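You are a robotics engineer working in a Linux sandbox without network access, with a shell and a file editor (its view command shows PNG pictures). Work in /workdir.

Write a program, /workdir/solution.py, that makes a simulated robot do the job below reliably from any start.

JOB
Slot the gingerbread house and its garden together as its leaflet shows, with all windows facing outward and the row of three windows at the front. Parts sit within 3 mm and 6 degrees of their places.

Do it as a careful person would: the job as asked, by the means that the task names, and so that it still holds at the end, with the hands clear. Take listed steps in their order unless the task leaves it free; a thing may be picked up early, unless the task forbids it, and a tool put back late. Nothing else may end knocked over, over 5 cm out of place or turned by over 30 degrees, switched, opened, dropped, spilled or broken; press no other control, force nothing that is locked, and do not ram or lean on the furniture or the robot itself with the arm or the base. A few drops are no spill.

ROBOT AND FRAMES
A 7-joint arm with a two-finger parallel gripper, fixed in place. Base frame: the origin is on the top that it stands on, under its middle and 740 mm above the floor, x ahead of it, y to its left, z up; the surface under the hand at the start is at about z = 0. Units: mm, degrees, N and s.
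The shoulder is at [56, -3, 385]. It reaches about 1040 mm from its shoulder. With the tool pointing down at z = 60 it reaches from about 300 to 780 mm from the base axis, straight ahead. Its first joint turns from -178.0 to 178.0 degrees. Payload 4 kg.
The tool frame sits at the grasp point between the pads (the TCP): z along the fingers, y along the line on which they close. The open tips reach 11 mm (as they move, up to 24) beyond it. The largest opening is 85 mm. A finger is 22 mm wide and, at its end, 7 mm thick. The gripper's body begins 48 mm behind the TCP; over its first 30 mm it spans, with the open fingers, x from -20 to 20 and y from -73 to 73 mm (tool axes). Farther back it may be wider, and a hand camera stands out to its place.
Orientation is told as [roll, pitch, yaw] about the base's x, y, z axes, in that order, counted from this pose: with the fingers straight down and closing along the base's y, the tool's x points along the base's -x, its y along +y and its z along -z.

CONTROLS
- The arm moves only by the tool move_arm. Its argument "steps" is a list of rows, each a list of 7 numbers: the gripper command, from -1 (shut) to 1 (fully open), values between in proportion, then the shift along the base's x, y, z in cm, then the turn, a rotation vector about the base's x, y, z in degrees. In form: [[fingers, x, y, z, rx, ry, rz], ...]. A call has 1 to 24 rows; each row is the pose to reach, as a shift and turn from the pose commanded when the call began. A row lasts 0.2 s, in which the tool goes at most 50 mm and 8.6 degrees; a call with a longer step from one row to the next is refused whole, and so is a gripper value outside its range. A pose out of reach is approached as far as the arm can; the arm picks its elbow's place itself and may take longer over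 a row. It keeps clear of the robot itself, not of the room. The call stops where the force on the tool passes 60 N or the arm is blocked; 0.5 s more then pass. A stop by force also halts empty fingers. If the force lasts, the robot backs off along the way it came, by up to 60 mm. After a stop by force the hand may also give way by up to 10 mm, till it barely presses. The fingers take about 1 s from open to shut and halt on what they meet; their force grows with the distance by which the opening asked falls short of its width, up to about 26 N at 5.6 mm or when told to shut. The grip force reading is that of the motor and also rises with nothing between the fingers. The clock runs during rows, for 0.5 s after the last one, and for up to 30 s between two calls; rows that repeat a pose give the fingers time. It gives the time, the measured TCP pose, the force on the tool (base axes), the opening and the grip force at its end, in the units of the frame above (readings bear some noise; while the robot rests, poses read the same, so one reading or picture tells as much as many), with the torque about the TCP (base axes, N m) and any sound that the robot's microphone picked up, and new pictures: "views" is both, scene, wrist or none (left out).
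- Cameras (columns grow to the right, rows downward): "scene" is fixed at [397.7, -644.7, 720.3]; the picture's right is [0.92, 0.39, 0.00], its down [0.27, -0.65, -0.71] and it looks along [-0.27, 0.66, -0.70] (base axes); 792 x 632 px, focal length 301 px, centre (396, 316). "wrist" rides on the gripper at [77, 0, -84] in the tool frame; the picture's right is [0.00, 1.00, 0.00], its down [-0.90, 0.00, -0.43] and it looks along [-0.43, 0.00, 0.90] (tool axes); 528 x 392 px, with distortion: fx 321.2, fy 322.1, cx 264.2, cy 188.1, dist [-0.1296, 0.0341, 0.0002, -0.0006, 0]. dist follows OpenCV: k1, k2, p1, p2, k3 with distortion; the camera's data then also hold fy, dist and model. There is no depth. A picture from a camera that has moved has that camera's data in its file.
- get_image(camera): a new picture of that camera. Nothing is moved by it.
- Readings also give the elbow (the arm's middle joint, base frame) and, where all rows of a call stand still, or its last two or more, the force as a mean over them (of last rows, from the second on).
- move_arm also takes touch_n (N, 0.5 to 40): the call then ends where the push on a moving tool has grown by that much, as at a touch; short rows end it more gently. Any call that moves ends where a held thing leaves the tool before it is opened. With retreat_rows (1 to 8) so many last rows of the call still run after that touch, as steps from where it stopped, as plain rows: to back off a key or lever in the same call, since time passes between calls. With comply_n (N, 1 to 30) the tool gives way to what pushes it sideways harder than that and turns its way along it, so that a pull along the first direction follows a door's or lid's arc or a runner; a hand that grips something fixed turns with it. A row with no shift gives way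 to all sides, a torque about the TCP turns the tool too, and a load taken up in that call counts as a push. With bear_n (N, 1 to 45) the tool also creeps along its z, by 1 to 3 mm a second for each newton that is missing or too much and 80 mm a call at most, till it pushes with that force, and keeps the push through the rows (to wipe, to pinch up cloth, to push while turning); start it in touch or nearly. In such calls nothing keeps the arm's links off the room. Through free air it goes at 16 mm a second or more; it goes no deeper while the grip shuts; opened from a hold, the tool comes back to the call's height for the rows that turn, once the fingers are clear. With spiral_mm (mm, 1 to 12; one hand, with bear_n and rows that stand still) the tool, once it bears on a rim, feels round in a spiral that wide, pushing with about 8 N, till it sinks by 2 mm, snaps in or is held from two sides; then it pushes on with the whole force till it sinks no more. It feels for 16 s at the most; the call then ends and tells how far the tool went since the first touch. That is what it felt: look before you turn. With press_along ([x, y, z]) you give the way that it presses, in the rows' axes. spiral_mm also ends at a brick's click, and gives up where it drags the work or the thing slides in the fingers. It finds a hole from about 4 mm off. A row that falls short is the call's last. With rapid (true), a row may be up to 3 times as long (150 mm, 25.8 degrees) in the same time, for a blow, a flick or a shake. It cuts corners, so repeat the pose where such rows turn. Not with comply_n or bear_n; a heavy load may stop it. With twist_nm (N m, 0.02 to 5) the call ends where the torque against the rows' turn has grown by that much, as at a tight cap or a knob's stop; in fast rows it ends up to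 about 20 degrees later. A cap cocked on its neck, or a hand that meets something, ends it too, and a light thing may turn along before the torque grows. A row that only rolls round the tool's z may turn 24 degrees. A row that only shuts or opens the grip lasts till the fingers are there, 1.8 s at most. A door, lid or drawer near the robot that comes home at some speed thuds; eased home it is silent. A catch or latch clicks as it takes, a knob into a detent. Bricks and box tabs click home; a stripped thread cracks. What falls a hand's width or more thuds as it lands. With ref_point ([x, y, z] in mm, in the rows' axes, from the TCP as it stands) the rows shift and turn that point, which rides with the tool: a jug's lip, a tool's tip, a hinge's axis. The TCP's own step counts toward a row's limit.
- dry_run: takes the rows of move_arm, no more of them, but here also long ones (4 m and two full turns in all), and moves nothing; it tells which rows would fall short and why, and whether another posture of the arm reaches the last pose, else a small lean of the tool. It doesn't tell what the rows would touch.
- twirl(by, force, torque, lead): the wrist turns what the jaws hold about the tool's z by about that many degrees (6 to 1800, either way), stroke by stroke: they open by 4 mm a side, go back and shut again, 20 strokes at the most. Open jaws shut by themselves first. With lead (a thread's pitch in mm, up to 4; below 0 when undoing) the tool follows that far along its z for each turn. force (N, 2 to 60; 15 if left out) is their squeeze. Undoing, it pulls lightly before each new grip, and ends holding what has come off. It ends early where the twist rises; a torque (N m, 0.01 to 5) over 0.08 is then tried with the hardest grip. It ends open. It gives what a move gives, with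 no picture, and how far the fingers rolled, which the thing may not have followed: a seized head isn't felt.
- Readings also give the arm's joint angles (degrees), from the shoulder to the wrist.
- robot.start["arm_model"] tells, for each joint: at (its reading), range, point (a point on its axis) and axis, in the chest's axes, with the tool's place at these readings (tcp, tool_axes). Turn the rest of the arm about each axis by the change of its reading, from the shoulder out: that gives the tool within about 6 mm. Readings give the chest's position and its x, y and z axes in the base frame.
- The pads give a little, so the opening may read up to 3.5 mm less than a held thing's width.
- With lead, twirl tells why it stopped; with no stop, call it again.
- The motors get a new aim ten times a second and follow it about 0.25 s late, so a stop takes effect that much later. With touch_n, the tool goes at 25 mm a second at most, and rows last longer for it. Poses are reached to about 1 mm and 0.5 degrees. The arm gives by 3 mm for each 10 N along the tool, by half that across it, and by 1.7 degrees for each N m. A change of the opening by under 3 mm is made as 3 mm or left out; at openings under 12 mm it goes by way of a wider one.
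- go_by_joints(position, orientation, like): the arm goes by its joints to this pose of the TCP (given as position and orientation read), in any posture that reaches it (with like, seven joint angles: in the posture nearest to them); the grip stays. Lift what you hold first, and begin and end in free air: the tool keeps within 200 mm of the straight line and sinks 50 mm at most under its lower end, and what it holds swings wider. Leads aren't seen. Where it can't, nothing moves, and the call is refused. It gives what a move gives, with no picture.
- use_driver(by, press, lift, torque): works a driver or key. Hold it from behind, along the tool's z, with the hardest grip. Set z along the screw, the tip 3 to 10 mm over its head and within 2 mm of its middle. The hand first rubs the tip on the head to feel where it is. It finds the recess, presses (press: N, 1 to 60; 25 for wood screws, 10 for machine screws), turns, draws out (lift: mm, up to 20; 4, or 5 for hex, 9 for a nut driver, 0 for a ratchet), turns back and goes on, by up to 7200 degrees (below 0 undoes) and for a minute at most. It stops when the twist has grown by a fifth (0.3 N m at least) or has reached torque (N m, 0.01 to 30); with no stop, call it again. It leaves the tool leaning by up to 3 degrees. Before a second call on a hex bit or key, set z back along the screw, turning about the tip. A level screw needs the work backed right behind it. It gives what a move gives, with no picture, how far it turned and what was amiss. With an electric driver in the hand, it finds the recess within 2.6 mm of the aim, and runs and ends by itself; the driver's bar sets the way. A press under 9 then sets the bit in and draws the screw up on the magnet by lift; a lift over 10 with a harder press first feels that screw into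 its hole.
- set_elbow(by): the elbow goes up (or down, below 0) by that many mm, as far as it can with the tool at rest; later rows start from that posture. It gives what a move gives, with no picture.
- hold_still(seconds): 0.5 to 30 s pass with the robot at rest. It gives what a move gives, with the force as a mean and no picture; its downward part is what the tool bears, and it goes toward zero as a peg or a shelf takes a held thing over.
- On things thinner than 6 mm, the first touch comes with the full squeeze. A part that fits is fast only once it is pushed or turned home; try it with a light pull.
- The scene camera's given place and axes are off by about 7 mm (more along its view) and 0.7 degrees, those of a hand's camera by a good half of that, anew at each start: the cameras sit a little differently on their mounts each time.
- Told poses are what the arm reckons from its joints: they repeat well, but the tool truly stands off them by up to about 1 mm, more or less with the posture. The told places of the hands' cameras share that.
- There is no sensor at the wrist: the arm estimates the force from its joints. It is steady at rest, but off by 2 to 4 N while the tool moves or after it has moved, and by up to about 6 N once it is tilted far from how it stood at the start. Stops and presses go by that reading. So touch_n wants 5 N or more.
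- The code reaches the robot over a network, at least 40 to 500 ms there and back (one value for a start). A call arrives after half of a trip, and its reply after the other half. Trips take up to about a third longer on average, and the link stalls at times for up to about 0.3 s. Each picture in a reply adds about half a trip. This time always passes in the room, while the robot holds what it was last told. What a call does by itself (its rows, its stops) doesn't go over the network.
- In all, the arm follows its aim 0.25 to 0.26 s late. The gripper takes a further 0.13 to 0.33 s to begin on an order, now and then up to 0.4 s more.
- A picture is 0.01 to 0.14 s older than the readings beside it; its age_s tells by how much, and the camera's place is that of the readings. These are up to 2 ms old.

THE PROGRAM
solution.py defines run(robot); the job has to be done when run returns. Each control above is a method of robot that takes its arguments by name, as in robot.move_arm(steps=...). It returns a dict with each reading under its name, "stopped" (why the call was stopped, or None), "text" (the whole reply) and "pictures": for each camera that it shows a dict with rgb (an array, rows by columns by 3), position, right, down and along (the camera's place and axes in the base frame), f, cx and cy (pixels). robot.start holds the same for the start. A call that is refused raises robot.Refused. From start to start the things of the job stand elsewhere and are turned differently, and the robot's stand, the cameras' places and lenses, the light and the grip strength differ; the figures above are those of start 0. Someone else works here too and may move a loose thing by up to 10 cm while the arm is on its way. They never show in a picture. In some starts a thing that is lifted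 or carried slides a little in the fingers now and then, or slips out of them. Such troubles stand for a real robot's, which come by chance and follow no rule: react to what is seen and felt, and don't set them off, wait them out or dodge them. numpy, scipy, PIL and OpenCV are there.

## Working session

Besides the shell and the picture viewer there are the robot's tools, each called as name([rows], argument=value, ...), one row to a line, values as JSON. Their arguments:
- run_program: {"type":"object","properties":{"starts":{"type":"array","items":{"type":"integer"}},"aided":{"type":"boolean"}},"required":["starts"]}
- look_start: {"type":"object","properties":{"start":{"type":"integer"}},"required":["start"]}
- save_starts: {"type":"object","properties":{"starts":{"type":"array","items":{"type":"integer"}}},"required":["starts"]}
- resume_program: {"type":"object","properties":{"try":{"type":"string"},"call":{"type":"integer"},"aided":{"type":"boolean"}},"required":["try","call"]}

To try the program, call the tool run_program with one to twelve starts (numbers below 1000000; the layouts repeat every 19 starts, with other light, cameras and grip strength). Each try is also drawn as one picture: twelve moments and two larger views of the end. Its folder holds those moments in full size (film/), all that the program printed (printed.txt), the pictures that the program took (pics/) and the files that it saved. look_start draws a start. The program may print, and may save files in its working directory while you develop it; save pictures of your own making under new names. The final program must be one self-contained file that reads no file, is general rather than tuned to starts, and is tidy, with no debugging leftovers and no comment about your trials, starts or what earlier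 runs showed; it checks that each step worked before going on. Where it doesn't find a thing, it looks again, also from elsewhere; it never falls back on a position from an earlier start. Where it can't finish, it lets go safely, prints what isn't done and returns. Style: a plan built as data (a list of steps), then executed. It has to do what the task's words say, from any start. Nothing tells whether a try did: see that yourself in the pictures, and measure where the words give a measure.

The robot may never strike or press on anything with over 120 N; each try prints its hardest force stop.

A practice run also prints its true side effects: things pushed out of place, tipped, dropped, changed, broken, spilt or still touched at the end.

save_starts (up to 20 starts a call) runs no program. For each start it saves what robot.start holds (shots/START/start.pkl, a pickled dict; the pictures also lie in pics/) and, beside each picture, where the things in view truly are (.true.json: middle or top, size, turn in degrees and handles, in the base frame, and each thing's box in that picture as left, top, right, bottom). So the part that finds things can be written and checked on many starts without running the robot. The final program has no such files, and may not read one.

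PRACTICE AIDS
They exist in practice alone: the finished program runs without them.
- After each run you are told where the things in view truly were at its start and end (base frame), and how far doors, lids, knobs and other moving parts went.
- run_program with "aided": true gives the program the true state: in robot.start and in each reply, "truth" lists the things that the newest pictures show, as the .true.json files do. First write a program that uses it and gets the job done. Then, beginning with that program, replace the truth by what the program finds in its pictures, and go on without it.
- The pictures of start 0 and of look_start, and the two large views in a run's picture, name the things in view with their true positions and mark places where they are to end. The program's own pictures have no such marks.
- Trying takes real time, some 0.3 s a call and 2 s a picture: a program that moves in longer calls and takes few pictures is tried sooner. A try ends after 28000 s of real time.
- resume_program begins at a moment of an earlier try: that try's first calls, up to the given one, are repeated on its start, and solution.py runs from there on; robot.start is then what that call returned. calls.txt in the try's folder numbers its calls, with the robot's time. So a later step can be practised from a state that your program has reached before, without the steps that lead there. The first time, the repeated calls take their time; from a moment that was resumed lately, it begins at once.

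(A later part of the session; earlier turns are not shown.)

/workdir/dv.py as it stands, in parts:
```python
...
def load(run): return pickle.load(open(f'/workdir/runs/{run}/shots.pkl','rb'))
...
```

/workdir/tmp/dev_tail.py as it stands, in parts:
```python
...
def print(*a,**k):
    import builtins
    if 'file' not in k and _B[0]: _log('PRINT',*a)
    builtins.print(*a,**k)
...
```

run_program(starts=[72,73,74,75,76,77,78,79,80,81,83,88], aided=false)

```text
start 72: the program ran to its end; ended at 1203 s after 614 calls; force stops 0; side effects: none; picture: runs/033_start72/film.png
truly, at the start (base frame, mm): gingerbread base middle [392.0, -131.0, 12.0], turned 45.0 degrees; gingerbread gable middle [23.0, -297.0, 95.0], turned 27.0 degrees; gingerbread gable middle [162.0, -225.0, 95.0], turned 27.0 degrees; gingerbread front wall middle [65.0, -382.0, 60.0], turned 27.0 degrees; gingerbread back wall middle [207.0, -308.0, 60.0], turned 27.0 degrees; gingerbread roof middle [557.0, 50.0, 14.0], turned 45.0 degrees; chimney stack middle [609.0, -79.0, 15.0], turned -56.0 degrees; wafer chimney pot middle [645.0, -129.0, 15.0], turned -21.0 degrees; biscuit railing middle [124.0, -538.0, 24.0], turned 27.0 degrees; gingerbread roof middle [482.0, 122.0, 14.0], turned -130.0 degrees; chimney stack middle [762.0, 34.0, 15.0], turned 93.0 degrees; wafer chimney pot middle [712.0, 77.0, 15.0], turned -146.0 degrees; biscuit railing middle [212.0, -492.0, 24.0], turned 27.0 degrees; iced biscuit door middle [301.0, -446.0, 39.0], turned 27.0 degrees; gingerbread bay window middle [653.0, -23.0, 28.0], turned -40.0 degrees; tree trunk biscuit middle [129.0, -451.0, 43.0], turned 27.0 degrees
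truly, at the end (base frame, mm): gingerbread base middle [392.0, -131.0, 12.0], turned 45.0 degrees; gingerbread gable middle [326.0, -140.0, 102.0], turned 135.0 degrees; gingerbread gable middle [403.0, -64.0, 102.0], turned 135.0 degrees; gingerbread front wall middle [398.0, -136.0, 79.0], turned 45.0 degrees; gingerbread back wall middle [331.0, -68.0, 79.0], turned -135.0 degrees; gingerbread roof middle [393.0, -132.0, 161.0], turned 45.0 degrees; chimney stack middle [326.0, -140.0, 192.0], turned -135.0 degrees; wafer chimney pot middle [403.0, -64.0, 211.0], turned -23.0 degrees; biscuit railing middle [495.0, -165.0, 31.0], turned -135.0 degrees; gingerbread roof middle [335.0, -73.0, 161.0], turned -135.0 degrees; chimney stack middle [403.0, -64.0, 192.0], turned 45.0 degrees; wafer chimney pot middle [326.0, -140.0, 211.0], turned 179.0 degrees; biscuit railing middle [446.0, -213.0, 31.0], turned 45.0 degrees; iced biscuit door middle [424.0, -125.0, 46.0], turned 45.0 degrees; gingerbread bay window middle [395.0, -163.0, 40.0], turned 44.0 degrees; tree trunk biscuit middle [375.0, -230.0, 50.0], turned 45.0 degrees
front wall: it has slid in the fingers

start 73: the program ran to its end; ended at 1473 s after 666 calls; force stops 0; side effects: none; picture: runs/033_start73/film.png
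truly, at the start (base frame, mm): gingerbread base middle [468.0, -78.0, 12.0], turned 44.0 degrees; gingerbread gable middle [73.0, -286.0, 95.0], turned 47.0 degrees; gingerbread gable middle [180.0, -172.0, 95.0], turned 47.0 degrees; gingerbread front wall middle [142.0, -352.0, 60.0], turned 47.0 degrees; gingerbread back wall middle [251.0, -235.0, 60.0], turned 47.0 degrees; gingerbread roof middle [544.0, 137.0, 14.0], turned -40.0 degrees; chimney stack middle [606.0, -173.0, 15.0], turned -48.0 degrees; wafer chimney pot middle [658.0, -137.0, 15.0], turned -106.0 degrees; biscuit railing middle [249.0, -479.0, 24.0], turned 47.0 degrees; gingerbread roof middle [701.0, 158.0, 14.0], turned -44.0 degrees; chimney stack middle [879.0, 140.0, 15.0], turned -40.0 degrees; wafer chimney pot middle [637.0, 329.0, 15.0], turned 174.0 degrees; biscuit railing middle [317.0, -406.0, 24.0], turned 47.0 degrees; iced biscuit door middle [385.0, -333.0, 39.0], turned 47.0 degrees; gingerbread bay window middle [771.0, 284.0, 28.0], turned -13.0 degrees; tree trunk biscuit middle [225.0, -395.0, 43.0], turned 47.0 degrees
truly, at the end (base frame, mm): gingerbread base middle [468.0, -78.0, 12.0], turned 44.0 degrees; gingerbread gable middle [402.0, -88.0, 102.0], turned 135.0 degrees; gingerbread gable middle [479.0, -12.0, 102.0], turned 135.0 degrees; gingerbread front wall middle [475.0, -84.0, 79.0], turned 44.0 degrees; gingerbread back wall middle [406.0, -16.0, 79.0], turned -135.0 degrees; gingerbread roof middle [411.0, -21.0, 161.0], turned -136.0 degrees; chimney stack middle [402.0, -88.0, 192.0], turned -135.0 degrees; wafer chimney pot middle [479.0, -13.0, 211.0], turned -83.0 degrees; biscuit railing middle [570.0, -113.0, 31.0], turned -136.0 degrees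; gingerbread roof middle [469.0, -79.0, 161.0], turned 44.0 degrees; chimney stack middle [479.0, -12.0, 192.0], turned 45.0 degrees; wafer chimney pot middle [402.0, -88.0, 211.0], turned 150.0 degrees; biscuit railing middle [521.0, -161.0, 31.0], turned -135.0 degrees; iced biscuit door middle [500.0, -74.0, 46.0], turned 44.0 degrees; gingerbread bay window middle [470.0, -111.0, 40.0], turned 44.0 degrees; tree trunk biscuit middle [449.0, -177.0, 50.0], turned 44.0 degrees
back roof: it isn't where it was

start 74: the program ran to its end; ended at 1157 s after 592 calls; force stops 0; side effects: none; picture: runs/033_start74/film.png
truly, at the start (base frame, mm): gingerbread base middle [336.0, 281.0, 12.0], turned 86.0 degrees; gingerbread gable middle [248.0, -113.0, 95.0], turned 86.0 degrees; gingerbread gable middle [259.0, 43.0, 95.0], turned 86.0 degrees; gingerbread front wall middle [343.0, -121.0, 60.0], turned 86.0 degrees; gingerbread back wall middle [354.0, 39.0, 60.0], turned 86.0 degrees; gingerbread roof middle [403.0, 526.0, 14.0], turned -97.0 degrees; chimney stack middle [544.0, 240.0, 15.0], turned 134.0 degrees; wafer chimney pot middle [213.0, 703.0, 15.0], turned -31.0 degrees; biscuit railing middle [506.0, -152.0, 24.0], turned 86.0 degrees; gingerbread roof middle [203.0, 521.0, 14.0], turned -103.0 degrees; chimney stack middle [316.0, 573.0, 15.0], turned -179.0 degrees; wafer chimney pot middle [293.0, 451.0, 15.0], turned -122.0 degrees; biscuit railing middle [513.0, -52.0, 24.0], turned 86.0 degrees; iced biscuit door middle [520.0, 47.0, 39.0], turned 86.0 degrees; gingerbread bay window middle [550.0, 476.0, 28.0], turned 125.0 degrees; tree trunk biscuit middle [435.0, -102.0, 43.0], turned 86.0 degrees
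truly, at the end (base frame, mm): gingerbread base middle [336.0, 281.0, 12.0], turned 86.0 degrees; gingerbread gable middle [293.0, 230.0, 102.0], turned 176.0 degrees; gingerbread gable middle [299.0, 337.0, 102.0], turned -4.0 degrees; gingerbread front wall middle [344.0, 281.0, 79.0], turned 86.0 degrees; gingerbread back wall middle [248.0, 287.0, 79.0], turned -94.0 degrees; gingerbread roof middle [255.0, 286.0, 161.0], turned -94.0 degrees; chimney stack middle [292.0, 230.0, 192.0], turned 86.0 degrees; wafer chimney pot middle [292.0, 230.0, 211.0], turned -68.0 degrees; biscuit railing middle [435.0, 323.0, 31.0], turned -93.0 degrees; gingerbread roof middle [337.0, 280.0, 161.0], turned 86.0 degrees; chimney stack middle [299.0, 338.0, 192.0], turned 86.0 degrees; wafer chimney pot middle [299.0, 338.0, 211.0], turned -157.0 degrees; biscuit railing middle [430.0, 254.0, 31.0], turned -94.0 degrees; iced biscuit door middle [356.0, 306.0, 46.0], turned 87.0 degrees; gingerbread bay window middle [359.0, 259.0, 40.0], turned 87.0 degrees; tree trunk biscuit middle [388.0, 195.0, 50.0], turned 86.0 degrees

start 75: the program ran to its end; ended at 1310 s after 614 calls; force stops 0; side effects: none; picture: runs/033_start75/film.png
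truly, at the start (base frame, mm): gingerbread base middle [191.0, 332.0, 12.0], turned 134.0 degrees; gingerbread gable middle [439.0, -85.0, 95.0], turned 143.0 degrees; gingerbread gable middle [315.0, 10.0, 95.0], turned 143.0 degrees; gingerbread front wall middle [498.0, -10.0, 60.0], turned 143.0 degrees; gingerbread back wall middle [371.0, 87.0, 60.0], turned 143.0 degrees; gingerbread roof middle [75.0, 591.0, 14.0], turned 139.0 degrees; chimney stack middle [322.0, 458.0, 15.0], turned -6.0 degrees; wafer chimney pot middle [-41.0, 639.0, 15.0], turned -1.0 degrees; biscuit railing middle [614.0, 109.0, 24.0], turned 143.0 degrees; gingerbread roof middle [-70.0, 443.0, 14.0], turned 143.0 degrees; chimney stack middle [171.0, 641.0, 15.0], turned 39.0 degrees; wafer chimney pot middle [-43.0, 539.0, 15.0], turned -59.0 degrees; biscuit railing middle [534.0, 170.0, 24.0], turned 143.0 degrees; iced biscuit door middle [454.0, 230.0, 39.0], turned 143.0 degrees; gingerbread bay window middle [-18.0, 712.0, 28.0], turned 143.0 degrees; tree trunk biscuit middle [533.0, 77.0, 43.0], turned 143.0 degrees
truly, at the end (base frame, mm): gingerbread base middle [191.0, 332.0, 12.0], turned 134.0 degrees; gingerbread gable middle [199.0, 266.0, 102.0], turned -136.0 degrees; gingerbread gable middle [125.0, 344.0, 102.0], turned -136.0 degrees; gingerbread front wall middle [197.0, 338.0, 79.0], turned 134.0 degrees; gingerbread back wall middle [127.0, 272.0, 79.0], turned -46.0 degrees; gingerbread roof middle [132.0, 276.0, 161.0], turned -46.0 degrees; chimney stack middle [125.0, 344.0, 192.0], turned -47.0 degrees; wafer chimney pot middle [199.0, 267.0, 211.0], turned -23.0 degrees; biscuit railing middle [228.0, 434.0, 31.0], turned -47.0 degrees; gingerbread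 roof middle [192.0, 333.0, 161.0], turned 134.0 degrees; chimney stack middle [200.0, 266.0, 192.0], turned -47.0 degrees; biscuit railing middle [274.0, 385.0, 31.0], turned 134.0 degrees; iced biscuit door middle [187.0, 364.0, 46.0], turned 133.0 degrees; gingerbread bay window middle [224.0, 334.0, 40.0], turned 133.0 degrees; tree trunk biscuit middle [290.0, 313.0, 50.0], turned 134.0 degrees; tree crown biscuit middle [291.0, 313.0, 64.0], turned -137.0 degrees
left railing: it has slid in the fingers

start 76: the program ran to its end; ended at 1299 s after 581 calls; force stops 0; side effects: none; picture: runs/033_start76/film.png
truly, at the start (base frame, mm): gingerbread base middle [384.0, -123.0, 12.0], turned 44.0 degrees; gingerbread gable middle [13.0, -300.0, 95.0], turned 27.0 degrees; gingerbread gable middle [151.0, -228.0, 95.0], turned 27.0 degrees; gingerbread front wall middle [55.0, -386.0, 60.0], turned 27.0 degrees; gingerbread back wall middle [197.0, -312.0, 60.0], turned 27.0 degrees; gingerbread roof middle [552.0, -7.0, 14.0], turned -54.0 degrees; chimney stack middle [751.0, 129.0, 15.0], turned 139.0 degrees; wafer chimney pot middle [609.0, 102.0, 15.0], turned -84.0 degrees; biscuit railing middle [113.0, -541.0, 24.0], turned 27.0 degrees; gingerbread roof middle [489.0, 133.0, 14.0], turned 45.0 degrees; chimney stack middle [754.0, 59.0, 15.0], turned -146.0 degrees; wafer chimney pot middle [699.0, -38.0, 15.0], turned -79.0 degrees; biscuit railing middle [202.0, -495.0, 24.0], turned 27.0 degrees; iced biscuit door middle [291.0, -449.0, 39.0], turned 27.0 degrees; gingerbread bay window middle [822.0, 19.0, 28.0], turned -15.0 degrees; tree trunk biscuit middle [118.0, -454.0, 43.0], turned 27.0 degrees
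truly, at the end (base frame, mm): gingerbread base middle [384.0, -123.0, 12.0], turned 44.0 degrees; gingerbread gable middle [395.0, -57.0, 102.0], turned 134.0 degrees; gingerbread gable middle [318.0, -133.0, 102.0], turned 134.0 degrees; gingerbread front wall middle [390.0, -130.0, 79.0], turned 44.0 degrees; gingerbread back wall middle [323.0, -61.0, 79.0], turned -136.0 degrees; gingerbread roof middle [328.0, -66.0, 161.0], turned -136.0 degrees; chimney stack middle [395.0, -58.0, 192.0], turned 44.0 degrees; wafer chimney pot middle [318.0, -133.0, 211.0], turned -114.0 degrees; biscuit railing middle [437.0, -207.0, 31.0], turned 44.0 degrees; gingerbread roof middle [385.0, -125.0, 161.0], turned 44.0 degrees; chimney stack middle [318.0, -133.0, 192.0], turned -136.0 degrees; wafer chimney pot middle [395.0, -58.0, 211.0], turned -102.0 degrees; biscuit railing middle [486.0, -159.0, 31.0], turned -136.0 degrees; iced biscuit door middle [416.0, -118.0, 46.0], turned 45.0 degrees; gingerbread bay window middle [386.0, -155.0, 40.0], turned 44.0 degrees; tree trunk biscuit middle [366.0, -222.0, 50.0], turned 44.0 degrees

start 77: the program ran to its end; ended at 1089 s after 589 calls; force stops 0; side effects: none; picture: runs/033_start77/film.png
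truly, at the start (base frame, mm): gingerbread base middle [454.0, -160.0, 12.0], turned 49.0 degrees; gingerbread gable middle [39.0, -328.0, 95.0], turned 47.0 degrees; gingerbread gable middle [146.0, -215.0, 95.0], turned 47.0 degrees; gingerbread front wall middle [106.0, -395.0, 60.0], turned 47.0 degrees; gingerbread back wall middle [216.0, -279.0, 60.0], turned 47.0 degrees; gingerbread roof middle [573.0, 61.0, 14.0], turned 45.0 degrees; chimney stack middle [641.0, -13.0, 15.0], turned 53.0 degrees; wafer chimney pot middle [691.0, 23.0, 15.0], turned -28.0 degrees; biscuit railing middle [212.0, -523.0, 24.0], turned 47.0 degrees; gingerbread roof middle [507.0, 157.0, 14.0], turned 50.0 degrees; chimney stack middle [709.0, -71.0, 15.0], turned -143.0 degrees; wafer chimney pot middle [722.0, 66.0, 15.0], turned 48.0 degrees; biscuit railing middle [281.0, -450.0, 24.0], turned 47.0 degrees; iced biscuit door middle [350.0, -377.0, 39.0], turned 47.0 degrees; gingerbread bay window middle [714.0, 140.0, 28.0], turned -160.0 degrees; tree trunk biscuit middle [189.0, -438.0, 43.0], turned 47.0 degrees
truly, at the end (base frame, mm): gingerbread base middle [454.0, -160.0, 12.0], turned 49.0 degrees; gingerbread gable middle [388.0, -174.0, 102.0], turned 139.0 degrees; gingerbread gable middle [459.0, -92.0, 102.0], turned 139.0 degrees; gingerbread front wall middle [459.0, -165.0, 79.0], turned 49.0 degrees; gingerbread back wall middle [388.0, -101.0, 79.0], turned -131.0 degrees; gingerbread roof middle [455.0, -160.0, 161.0], turned 49.0 degrees; chimney stack middle [459.0, -93.0, 192.0], turned 49.0 degrees; wafer chimney pot middle [460.0, -93.0, 211.0], turned -46.0 degrees; biscuit railing middle [558.0, -186.0, 31.0], turned -130.0 degrees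; gingerbread roof middle [392.0, -106.0, 161.0], turned -131.0 degrees; chimney stack middle [389.0, -174.0, 192.0], turned -130.0 degrees; wafer chimney pot middle [389.0, -174.0, 211.0], turned 14.0 degrees; biscuit railing middle [514.0, -238.0, 31.0], turned 49.0 degrees; iced biscuit door middle [485.0, -152.0, 46.0], turned 49.0 degrees; gingerbread bay window middle [459.0, -192.0, 40.0], turned 49.0 degrees; tree trunk biscuit middle [444.0, -260.0, 50.0], turned 49.0 degrees

start 78: the program ran to its end; ended at 1193 s after 600 calls; force stops 0; side effects: none; picture: runs/033_start78/film.png
truly, at the start (base frame, mm): gingerbread base middle [410.0, -156.0, 12.0], turned 40.0 degrees; gingerbread gable middle [6.0, -352.0, 95.0], turned 49.0 degrees; gingerbread gable middle [108.0, -234.0, 95.0], turned 49.0 degrees; gingerbread front wall middle [76.0, -416.0, 60.0], turned 49.0 degrees; gingerbread back wall middle [181.0, -295.0, 60.0], turned 49.0 degrees; gingerbread roof middle [570.0, 52.0, 14.0], turned 45.0 degrees; chimney stack middle [669.0, -91.0, 15.0], turned 5.0 degrees; wafer chimney pot middle [767.0, 81.0, 15.0], turned 8.0 degrees; biscuit railing middle [188.0, -539.0, 24.0], turned 49.0 degrees; gingerbread roof middle [522.0, 141.0, 14.0], turned -137.0 degrees; chimney stack middle [624.0, -42.0, 15.0], turned -103.0 degrees; wafer chimney pot middle [757.0, -17.0, 15.0], turned 78.0 degrees; biscuit railing middle [254.0, -463.0, 24.0], turned 49.0 degrees; iced biscuit door middle [319.0, -388.0, 39.0], turned 49.0 degrees; gingerbread bay window middle [674.0, 32.0, 28.0], turned 91.0 degrees; tree trunk biscuit middle [161.0, -456.0, 43.0], turned 49.0 degrees
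truly, at the end (base frame, mm): gingerbread base middle [410.0, -156.0, 12.0], turned 40.0 degrees; gingerbread gable middle [343.0, -160.0, 102.0], turned 130.0 degrees; gingerbread gable middle [425.0, -91.0, 102.0], turned 130.0 degrees; gingerbread front wall middle [416.0, -162.0, 79.0], turned 40.0 degrees; gingerbread back wall middle [353.0, -89.0, 79.0], turned -140.0 degrees; gingerbread roof middle [411.0, -157.0, 161.0], turned 40.0 degrees; chimney stack middle [344.0, -161.0, 192.0], turned 41.0 degrees; wafer chimney pot middle [426.0, -91.0, 211.0], turned 74.0 degrees; biscuit railing middle [509.0, -197.0, 31.0], turned -140.0 degrees; gingerbread roof middle [357.0, -94.0, 161.0], turned -140.0 degrees; chimney stack middle [426.0, -91.0, 192.0], turned -140.0 degrees; wafer chimney pot middle [344.0, -161.0, 211.0], turned 47.0 degrees; biscuit railing middle [457.0, -242.0, 31.0], turned 40.0 degrees; iced biscuit door middle [441.0, -153.0, 46.0], turned 40.0 degrees; gingerbread bay window middle [410.0, -188.0, 40.0], turned 41.0 degrees; tree trunk biscuit middle [386.0, -253.0, 50.0], turned 40.0 degrees

start 79: the program ran to its end; ended at 1302 s after 651 calls; force stops 0; side effects: none; picture: runs/033_start79/film.png
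truly, at the start (base frame, mm): gingerbread base middle [177.0, 387.0, 12.0], turned 134.0 degrees; gingerbread gable middle [397.0, -13.0, 95.0], turned 145.0 degrees; gingerbread gable middle [269.0, 77.0, 95.0], turned 145.0 degrees; gingerbread front wall middle [453.0, 63.0, 60.0], turned 145.0 degrees; gingerbread back wall middle [323.0, 156.0, 60.0], turned 145.0 degrees; gingerbread roof middle [-17.0, 635.0, 14.0], turned 48.0 degrees; chimney stack middle [50.0, 506.0, 15.0], turned 27.0 degrees; wafer chimney pot middle [48.0, 752.0, 15.0], turned 22.0 degrees; biscuit railing middle [565.0, 186.0, 24.0], turned 145.0 degrees; gingerbread roof middle [-88.0, 454.0, 14.0], turned 133.0 degrees; chimney stack middle [342.0, 462.0, 15.0], turned 10.0 degrees; wafer chimney pot middle [-22.0, 730.0, 15.0], turned 98.0 degrees; biscuit railing middle [483.0, 244.0, 24.0], turned 145.0 degrees; iced biscuit door middle [402.0, 302.0, 39.0], turned 145.0 degrees; gingerbread bay window middle [-67.0, 751.0, 28.0], turned 28.0 degrees; tree trunk biscuit middle [485.0, 151.0, 43.0], turned 145.0 degrees
truly, at the end (base frame, mm): gingerbread base middle [177.0, 387.0, 12.0], turned 134.0 degrees; gingerbread gable middle [185.0, 321.0, 102.0], turned -136.0 degrees; gingerbread gable middle [110.0, 399.0, 102.0], turned -136.0 degrees; gingerbread front wall middle [183.0, 394.0, 79.0], turned 134.0 degrees; gingerbread back wall middle [113.0, 326.0, 79.0], turned -46.0 degrees; gingerbread roof middle [178.0, 388.0, 161.0], turned 134.0 degrees; chimney stack middle [185.0, 322.0, 192.0], turned -46.0 degrees; wafer chimney pot middle [110.0, 399.0, 211.0], turned -2.0 degrees; biscuit railing middle [260.0, 440.0, 31.0], turned -46.0 degrees; gingerbread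 roof middle [118.0, 331.0, 161.0], turned -46.0 degrees; chimney stack middle [110.0, 399.0, 192.0], turned -46.0 degrees; wafer chimney pot middle [185.0, 321.0, 211.0], turned 71.0 degrees; biscuit railing middle [213.0, 489.0, 31.0], turned -46.0 degrees; iced biscuit door middle [172.0, 419.0, 46.0], turned 134.0 degrees; gingerbread bay window middle [209.0, 390.0, 40.0], turned 134.0 degrees; tree trunk biscuit middle [276.0, 369.0, 50.0], turned 134.0 degrees
front roof: it isn't where it was

start 80: the program ran to its end; ended at 1289 s after 628 calls; force stops 0; side effects: none; picture: runs/033_start80/film.png
truly, at the start (base frame, mm): gingerbread base middle [392.0, -131.0, 12.0], turned 45.0 degrees; gingerbread gable middle [8.0, -287.0, 95.0], turned 31.0 degrees; gingerbread gable middle [143.0, -207.0, 95.0], turned 31.0 degrees; gingerbread front wall middle [55.0, -369.0, 60.0], turned 31.0 degrees; gingerbread back wall middle [193.0, -288.0, 60.0], turned 31.0 degrees; gingerbread roof middle [577.0, -56.0, 14.0], turned -43.0 degrees; chimney stack middle [767.0, -8.0, 15.0], turned -157.0 degrees; wafer chimney pot middle [725.0, 165.0, 15.0], turned -77.0 degrees; biscuit railing middle [123.0, -521.0, 24.0], turned 31.0 degrees; gingerbread roof middle [492.0, 130.0, 14.0], turned 29.0 degrees; chimney stack middle [661.0, 13.0, 15.0], turned 134.0 degrees; wafer chimney pot middle [562.0, 332.0, 15.0], turned 119.0 degrees; biscuit railing middle [208.0, -470.0, 24.0], turned 31.0 degrees; iced biscuit door middle [294.0, -419.0, 39.0], turned 31.0 degrees; gingerbread bay window middle [605.0, 45.0, 28.0], turned 89.0 degrees; tree trunk biscuit middle [123.0, -434.0, 43.0], turned 31.0 degrees
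truly, at the end (base frame, mm): gingerbread base middle [393.0, -131.0, 12.0], turned 45.0 degrees; gingerbread gable middle [326.0, -141.0, 102.0], turned 135.0 degrees; gingerbread gable middle [402.0, -65.0, 102.0], turned 135.0 degrees; gingerbread front wall middle [398.0, -137.0, 79.0], turned 45.0 degrees; gingerbread back wall middle [330.0, -69.0, 79.0], turned -135.0 degrees; gingerbread roof middle [335.0, -74.0, 161.0], turned -135.0 degrees; chimney stack middle [403.0, -65.0, 192.0], turned -135.0 degrees; wafer chimney pot middle [403.0, -65.0, 211.0], turned -56.0 degrees; biscuit railing middle [494.0, -166.0, 31.0], turned -135.0 degrees; gingerbread roof middle [394.0, -132.0, 161.0], turned 45.0 degrees; chimney stack middle [326.0, -141.0, 192.0], turned 45.0 degrees; wafer chimney pot middle [327.0, -141.0, 211.0], turned 74.0 degrees; biscuit railing middle [447.0, -213.0, 31.0], turned 45.0 degrees; iced biscuit door middle [424.0, -126.0, 46.0], turned 45.0 degrees; gingerbread bay window middle [395.0, -163.0, 40.0], turned 45.0 degrees; tree trunk biscuit middle [376.0, -230.0, 50.0], turned 45.0 degrees

start 81: the program ran to its end; ended at 1106 s after 631 calls; force stops 0; side effects: none; picture: runs/033_start81/film.png
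truly, at the start (base frame, mm): gingerbread base middle [124.0, 420.0, 12.0], turned 135.0 degrees; gingerbread gable middle [311.0, 34.0, 95.0], turned 133.0 degrees; gingerbread gable middle [204.0, 147.0, 95.0], turned 133.0 degrees; gingerbread front wall middle [381.0, 97.0, 60.0], turned 133.0 degrees; gingerbread back wall middle [271.0, 214.0, 60.0], turned 133.0 degrees; gingerbread roof middle [-52.0, 570.0, 14.0], turned 135.0 degrees; chimney stack middle [-114.0, 732.0, 15.0], turned -149.0 degrees; wafer chimney pot middle [-201.0, 600.0, 15.0], turned 173.0 degrees; biscuit railing middle [515.0, 196.0, 24.0], turned 133.0 degrees; gingerbread roof middle [-148.0, 498.0, 14.0], turned 136.0 degrees; chimney stack middle [-4.0, 635.0, 15.0], turned 143.0 degrees; wafer chimney pot middle [-154.0, 615.0, 15.0], turned -169.0 degrees; biscuit railing middle [446.0, 269.0, 24.0], turned 133.0 degrees; iced biscuit door middle [377.0, 342.0, 39.0], turned 133.0 degrees; gingerbread bay window middle [0.0, 719.0, 28.0], turned -146.0 degrees; tree trunk biscuit middle [429.0, 177.0, 43.0], turned 133.0 degrees
truly, at the end (base frame, mm): gingerbread base middle [125.0, 420.0, 12.0], turned 135.0 degrees; gingerbread gable middle [135.0, 354.0, 102.0], turned -135.0 degrees; gingerbread gable middle [58.0, 430.0, 102.0], turned -135.0 degrees; gingerbread front wall middle [130.0, 426.0, 79.0], turned 135.0 degrees; gingerbread back wall middle [63.0, 358.0, 79.0], turned -45.0 degrees; gingerbread roof middle [68.0, 363.0, 161.0], turned -45.0 degrees; chimney stack middle [59.0, 431.0, 192.0], turned 135.0 degrees; wafer chimney pot middle [135.0, 355.0, 211.0], turned -137.0 degrees; biscuit railing middle [158.0, 523.0, 31.0], turned -45.0 degrees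; gingerbread roof middle [126.0, 421.0, 161.0], turned 135.0 degrees; chimney stack middle [135.0, 355.0, 192.0], turned 135.0 degrees; wafer chimney pot middle [59.0, 431.0, 211.0], turned -121.0 degrees; biscuit railing middle [206.0, 474.0, 31.0], turned 135.0 degrees; iced biscuit door middle [119.0, 452.0, 46.0], turned 135.0 degrees; gingerbread bay window middle [156.0, 423.0, 40.0], turned 135.0 degrees; tree trunk biscuit middle [224.0, 403.0, 50.0], turned 135.0 degrees

start 83: the program ran to its end; ended at 914 s after 465 calls; force stops 0; side effects: none; picture: runs/033_start83/film.png
truly, at the start (base frame, mm): gingerbread base middle [124.0, 378.0, 12.0], turned 137.0 degrees; gingerbread gable middle [336.0, 43.0, 95.0], turned 135.0 degrees; gingerbread gable middle [226.0, 154.0, 95.0], turned 135.0 degrees; gingerbread front wall middle [405.0, 109.0, 60.0], turned 135.0 degrees; gingerbread back wall middle [292.0, 222.0, 60.0], turned 135.0 degrees; gingerbread roof middle [-52.0, 570.0, 14.0], turned 135.0 degrees; chimney stack middle [326.0, 421.0, 15.0], turned -63.0 degrees; wafer chimney pot middle [-9.0, 666.0, 15.0], turned -108.0 degrees; biscuit railing middle [536.0, 211.0, 24.0], turned 135.0 degrees; gingerbread roof middle [-130.0, 494.0, 14.0], turned 136.0 degrees; chimney stack middle [-148.0, 704.0, 15.0], turned 122.0 degrees; wafer chimney pot middle [-219.0, 582.0, 15.0], turned -121.0 degrees; biscuit railing middle [466.0, 282.0, 24.0], turned 135.0 degrees; iced biscuit door middle [395.0, 353.0, 39.0], turned 135.0 degrees; gingerbread bay window middle [-6.0, 744.0, 28.0], turned 112.0 degrees; tree trunk biscuit middle [451.0, 190.0, 43.0], turned 135.0 degrees
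truly, at the end (base frame, mm): gingerbread base middle [125.0, 379.0, 12.0], turned 137.0 degrees; gingerbread gable middle [168.0, 240.0, 34.0], turned -162.0 degrees; gingerbread gable middle [65.0, 368.0, 28.0], turned -102.0 degrees; gingerbread front wall middle [291.0, 244.0, 21.0], turned 16.0 degrees; gingerbread back wall middle [139.0, 231.0, 96.0], turned 172.0 degrees; gingerbread roof middle [-52.0, 570.0, 14.0], turned 135.0 degrees; chimney stack middle [326.0, 421.0, 15.0], turned -63.0 degrees; wafer chimney pot middle [-9.0, 666.0, 15.0], turned -108.0 degrees; biscuit railing middle [536.0, 211.0, 24.0], turned 135.0 degrees; gingerbread roof middle [383.0, 161.0, 31.0], turned -166.0 degrees; chimney stack middle [-148.0, 704.0, 15.0], turned 122.0 degrees; wafer chimney pot middle [-219.0, 582.0, 15.0], turned -121.0 degrees; biscuit railing middle [466.0, 282.0, 24.0], turned 135.0 degrees; iced biscuit door middle [118.0, 410.0, 46.0], turned 137.0 degrees; gingerbread bay window middle [157.0, 382.0, 40.0], turned 136.0 degrees; tree trunk biscuit middle [629.0, 174.0, 4.0], turned -161.0 degrees
back roof: it has slipped out of the fingers
Not done: back roof, front roof, left stack, right stack, left pot, right pot, trunk, crown, left railing, right railing, pillar box, lamp post (a roof is nowhere to be seen)

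start 88: the program ran to its end; ended at 1302 s after 590 calls; force stops 0; side effects: none; picture: runs/033_start88/film.png
truly, at the start (base frame, mm): gingerbread base middle [392.0, 284.0, 12.0], turned 87.0 degrees; gingerbread gable middle [261.0, -113.0, 95.0], turned 86.0 degrees; gingerbread gable middle [271.0, 43.0, 95.0], turned 86.0 degrees; gingerbread front wall middle [355.0, -121.0, 60.0], turned 86.0 degrees; gingerbread back wall middle [366.0, 39.0, 60.0], turned 86.0 degrees; gingerbread roof middle [390.0, 477.0, 14.0], turned 0.0 degrees; chimney stack middle [385.0, 608.0, 15.0], turned -76.0 degrees; wafer chimney pot middle [437.0, 704.0, 15.0], turned 176.0 degrees; biscuit railing middle [519.0, -151.0, 24.0], turned 86.0 degrees; gingerbread roof middle [194.0, 505.0, 14.0], turned -94.0 degrees; chimney stack middle [529.0, 586.0, 15.0], turned 62.0 degrees; wafer chimney pot middle [486.0, 666.0, 15.0], turned 43.0 degrees; biscuit railing middle [525.0, -51.0, 24.0], turned 86.0 degrees; iced biscuit door middle [532.0, 49.0, 39.0], turned 86.0 degrees; gingerbread bay window middle [311.0, 617.0, 28.0], turned -65.0 degrees; tree trunk biscuit middle [447.0, -101.0, 43.0], turned 86.0 degrees
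truly, at the end (base frame, mm): gingerbread base middle [392.0, 284.0, 12.0], turned 87.0 degrees; gingerbread gable middle [350.0, 232.0, 102.0], turned 177.0 degrees; gingerbread gable middle [354.0, 340.0, 102.0], turned -3.0 degrees; gingerbread front wall middle [400.0, 284.0, 79.0], turned 87.0 degrees; gingerbread back wall middle [304.0, 288.0, 79.0], turned -93.0 degrees; gingerbread roof middle [311.0, 287.0, 161.0], turned -93.0 degrees; chimney stack middle [350.0, 233.0, 192.0], turned -93.0 degrees; wafer chimney pot middle [355.0, 340.0, 211.0], turned -16.0 degrees; biscuit railing middle [488.0, 260.0, 31.0], turned -93.0 degrees; gingerbread roof middle [393.0, 284.0, 161.0], turned 87.0 degrees; chimney stack middle [355.0, 340.0, 192.0], turned 87.0 degrees; wafer chimney pot middle [351.0, 233.0, 211.0], turned 155.0 degrees; biscuit railing middle [491.0, 328.0, 31.0], turned -92.0 degrees; iced biscuit door middle [412.0, 309.0, 46.0], turned 88.0 degrees; gingerbread bay window middle [416.0, 262.0, 40.0], turned 88.0 degrees; tree trunk biscuit middle [446.0, 199.0, 50.0], turned 88.0 degrees
```

```bash
cd /workdir; ls runs/033_start83 runs/033_start83/film; ls runs/033_start83/pics | wc -l; cat runs/033_start83/printed.txt; wc -l runs/033_start83/calls.txt; head -3 runs/033_start83/calls.txt | cut -c1-400
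```

```text
runs/033_start83:
calls.txt
film
film.png
pics
printed.txt
solution.py

runs/033_start83/film:
00_0s.png
01_38s.png
02_65s.png
03_105s.png
04_166s.png
05_239s.png
06_300s.png
07_412s.png
08_511s.png
09_703s.png
10_824s.png
11_914s.png
330
back roof: it has slipped out of the fingers
Not done: back roof, front roof, left stack, right stack, left pot, right pot, trunk, crown, left railing, right railing, pillar box, lamp post (a roof is nowhere to be seen)
447 runs/033_start83/calls.txt
1 1.9 s move_arm
2 2.7 s move_arm
3 7.1 s go_by_joints
```

View /workdir/runs/033_start83/film.png

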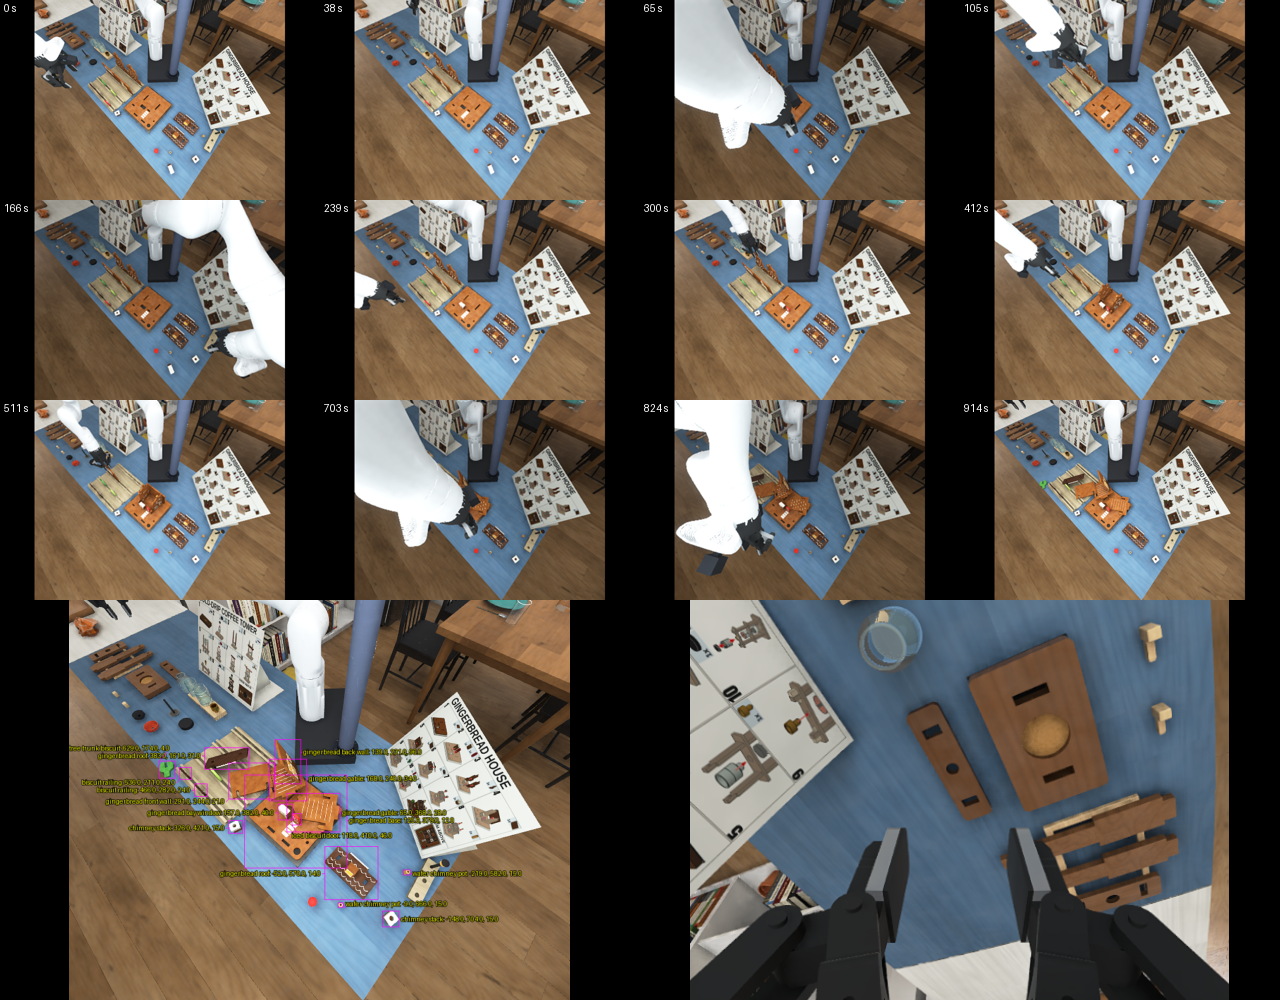

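```bash
cd /workdir && ls runs/033_start83/pics | sed -n 1,6p; cat runs/033_start83/pics/$(ls runs/033_start83/pics | sed -n 5p) | head -c 900; echo; awk '$2>505 && $2<640' runs/033_start83/calls.txt; ls runs/033_start83/pics | grep png | tr '\n' ' '
```

```text
000_scene.json
000_scene.png
000_wrist.json
000_wrist.png
006_wrist.json
006_wrist.png
{"position": [107.9, 502.9, 482.3], "right": [0.9782, -0.208, -0.0017], "down": [-0.2045, -0.9632, 0.1747], "along": [-0.038, -0.1705, -0.9847], "f": 321.2, "cx": 264.2, "cy": 188.1, "fy": 322.1, "dist": [-0.1296, 0.0341, 0.0002, -0.0006, 0], "model": "radial", "age_s": 0.034}
241 505.3 s move_arm
242 507.1 s move_arm
243 509.2 s move_arm
244 510.8 s move_arm
245 512.8 s move_arm
246 514.5 s move_arm
247 516.5 s move_arm
248 518.8 s go_by_joints
249 521.1 s go_by_joints
250 522.3 s move_arm
251 524.9 s move_arm
252 526.5 s move_arm
253 528.4 s move_arm
254 530.4 s move_arm
255 531.9 s move_arm
256 534.1 s move_arm
257 536.1 s move_arm
258 538.9 s move_arm
259 540.2 s move_arm
260 545.3 s go_by_joints
261 546.3 s move_arm
262 547.6 s move_arm
263 550.5 s go_by_joints
264 551.5 s move_arm
265 553.6 s move_arm
266 558.7 s go_by_joints
267 563.8 s go_by_joints
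268 564.9 s move_arm
269 566.7 s move_arm
270 568.9 s move_arm
271 569.7 s move_arm
272 571.3 s move_arm
273 572.4 s move_arm
274 577.2 s move_arm
275 578.4 s move_arm
276 583.3 s move_arm
277 584.3 s move_arm
278 585.4 s move_arm
279 587.1 s move_arm
280 588.7 s move_arm
281 590.1 s move_arm
282 592.0 s move_arm
283 593.8 s move_arm
284 595.5 s move_arm
285 597.4 s go_by_joints
286 598.4 s move_arm
287 600.1 s move_arm
288 602.4 s go_by_joints
289 603.4 s move_arm
290 605.1 s move_arm
291 606.5 s move_arm
292 608.7 s move_arm
293 610.3 s move_arm
294 613.0 s move_arm
295 615.4 s go_by_joints
296 618.8 s go_by_joints
297 619.8 s move_arm
298 621.5 s move_arm
299 622.4 s move_arm
300 624.2 s move_arm
301 625.8 s move_arm
302 626.7 s move_arm
303 629.0 s move_arm
304 630.1 s move_arm
305 631.3 s move_arm
306 634.6 s move_arm
307 635.6 s move_arm
308 637.1 s move_arm
000_scene.png 000_wrist.png 006_wrist.png 010_wrist.png 015_wrist.png 019_wrist.png 022_wrist.png 026_wrist.png 030_wrist.png 033_wrist.png 037_wrist.png 041_wrist.png 044_wrist.png 049_wrist.png 053_wrist.png 058_wrist.png 061_wrist.png 066_wrist.png 071_wrist.png 076_wrist.png 082_wrist.png 088_wrist.png 092_wrist.png 098_wrist.png 103_wrist.png 106_wrist.png 107_wrist.png 110_wrist.png 115_wrist.png 116_wrist.png 117_wrist.png 118_wrist.png 119_wrist.png 120_wrist.png 121_wrist.png 123_wrist.png 124_wrist.png 125_wrist.png 126_wrist.png 133_wrist.png 137_wrist.png 140_wrist.png 141_wrist.png 150_wrist.png 154_wrist.png 155_wrist.png 156_wrist.png 157_wrist.png 163_wrist.png 167_wrist.png 170_wrist.png 171_wrist.png 173_wrist.png 174_wrist.png 180_wrist.png 185_wrist.png 186_wrist.png 187_wrist.png 188_wrist.png 189_wrist.png 190_wrist.png 191_wrist.png 193_wrist.png 198_wrist.png 201_wrist.png 205_wrist.png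 206_wrist.png 207_wrist.png 217_wrist.png 221_wrist.png 222_wrist.png 223_wrist.png 224_wrist.png 226_wrist.png 227_wrist.png 232_wrist.png 236_wrist.png 240_wrist.png 241_wrist.png 242_wrist.png 248_wrist.png 253_wrist.png 254_wrist.png 255_wrist.png 256_wrist.png 257_wrist.png 258_wrist.png 259_wrist.png 260_wrist.png 262_wrist.png 263_wrist.png 264_wrist.png 265_wrist.png 266_wrist.png 272_wrist.png 277_wrist.png 280_wrist.png 283_wrist.png 284_wrist.png 292_wrist.png 296_wrist.png 297_wrist.png 298_wrist.png 299_wrist.png 300_wrist.png 301_wrist.png 302_wrist.png 308_wrist.png 311_wrist.png 315_wrist.png 316_wrist.png 320_wrist.png 328_wrist.png 329_wrist.png 330_wrist.png 331_wrist.png 336_wrist.png 340_wrist.png 341_wrist.png 342_wrist.png 344_wrist.png 348_wrist.png 356_wrist.png 361_wrist.png 365_wrist.png 370_wrist.png 373_wrist.png 376_wrist.png 379_wrist.png 383_wrist.png 386_wrist.png 389_wrist.png 392_wrist.png 395_wrist.png 399_wrist.png 402_wrist.png 407_wrist.png 410_wrist.png 413_wrist.png 417_wrist.png 421_wrist.png 426_wrist.png 431_wrist.png 436_wrist.png 439_wrist.png 447_wrist.png 450_wrist.png 453_wrist.png 456_wrist.png 459_wrist.png 462_wrist.png 465_wrist.png 469_wrist.png 472_wrist.png 476_wrist.png 479_wrist.png 483_wrist.png 486_wrist.png 489_wrist.png 493_wrist.png 498_wrist.png 502_wrist.png 506_wrist.png 511_wrist.png 514_wrist.png 
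```

```bash
cd /workdir && cat > tmp/sh.py <<'EOF'
"""sh.py run first last [cols] : contact sheet of a run's wrist pictures"""
import sys,glob,os,json,cv2,numpy as np
run,a,b=sys.argv[1],int(sys.argv[2]),int(sys.argv[3]);cols=int(sys.argv[4]) if len(sys.argv)>4 else 4
fs=[f for f in sorted(glob.glob(f'/workdir/runs/{run}/pics/*_wrist.png')) if a<=int(os.path.basename(f).split('_')[0])<=b]
w=1584//cols;h=w*392//528;t=[]
for f in fs:
    im=cv2.resize(cv2.imread(f),(w,h),interpolation=cv2.INTER_AREA if w<528 else cv2.INTER_CUBIC);j=json.load(open(f[:-3]+'json'))
    cv2.putText(im,os.path.basename(f).split('_')[0]+' '+str([int(v) for v in j['position']]),(4,16),0,.5,(0,255,255),1);t.append(im)
while len(t)%cols:t.append(0*t[0])
cv2.imwrite('/workdir/tmp/sh.png',np.vstack([np.hstack(t[i:i+cols]) for i in range(0,len(t),cols)]));print(len(fs))
EOF
python tmp/sh.py 033_start83 292 365 5
```

```text
26
```

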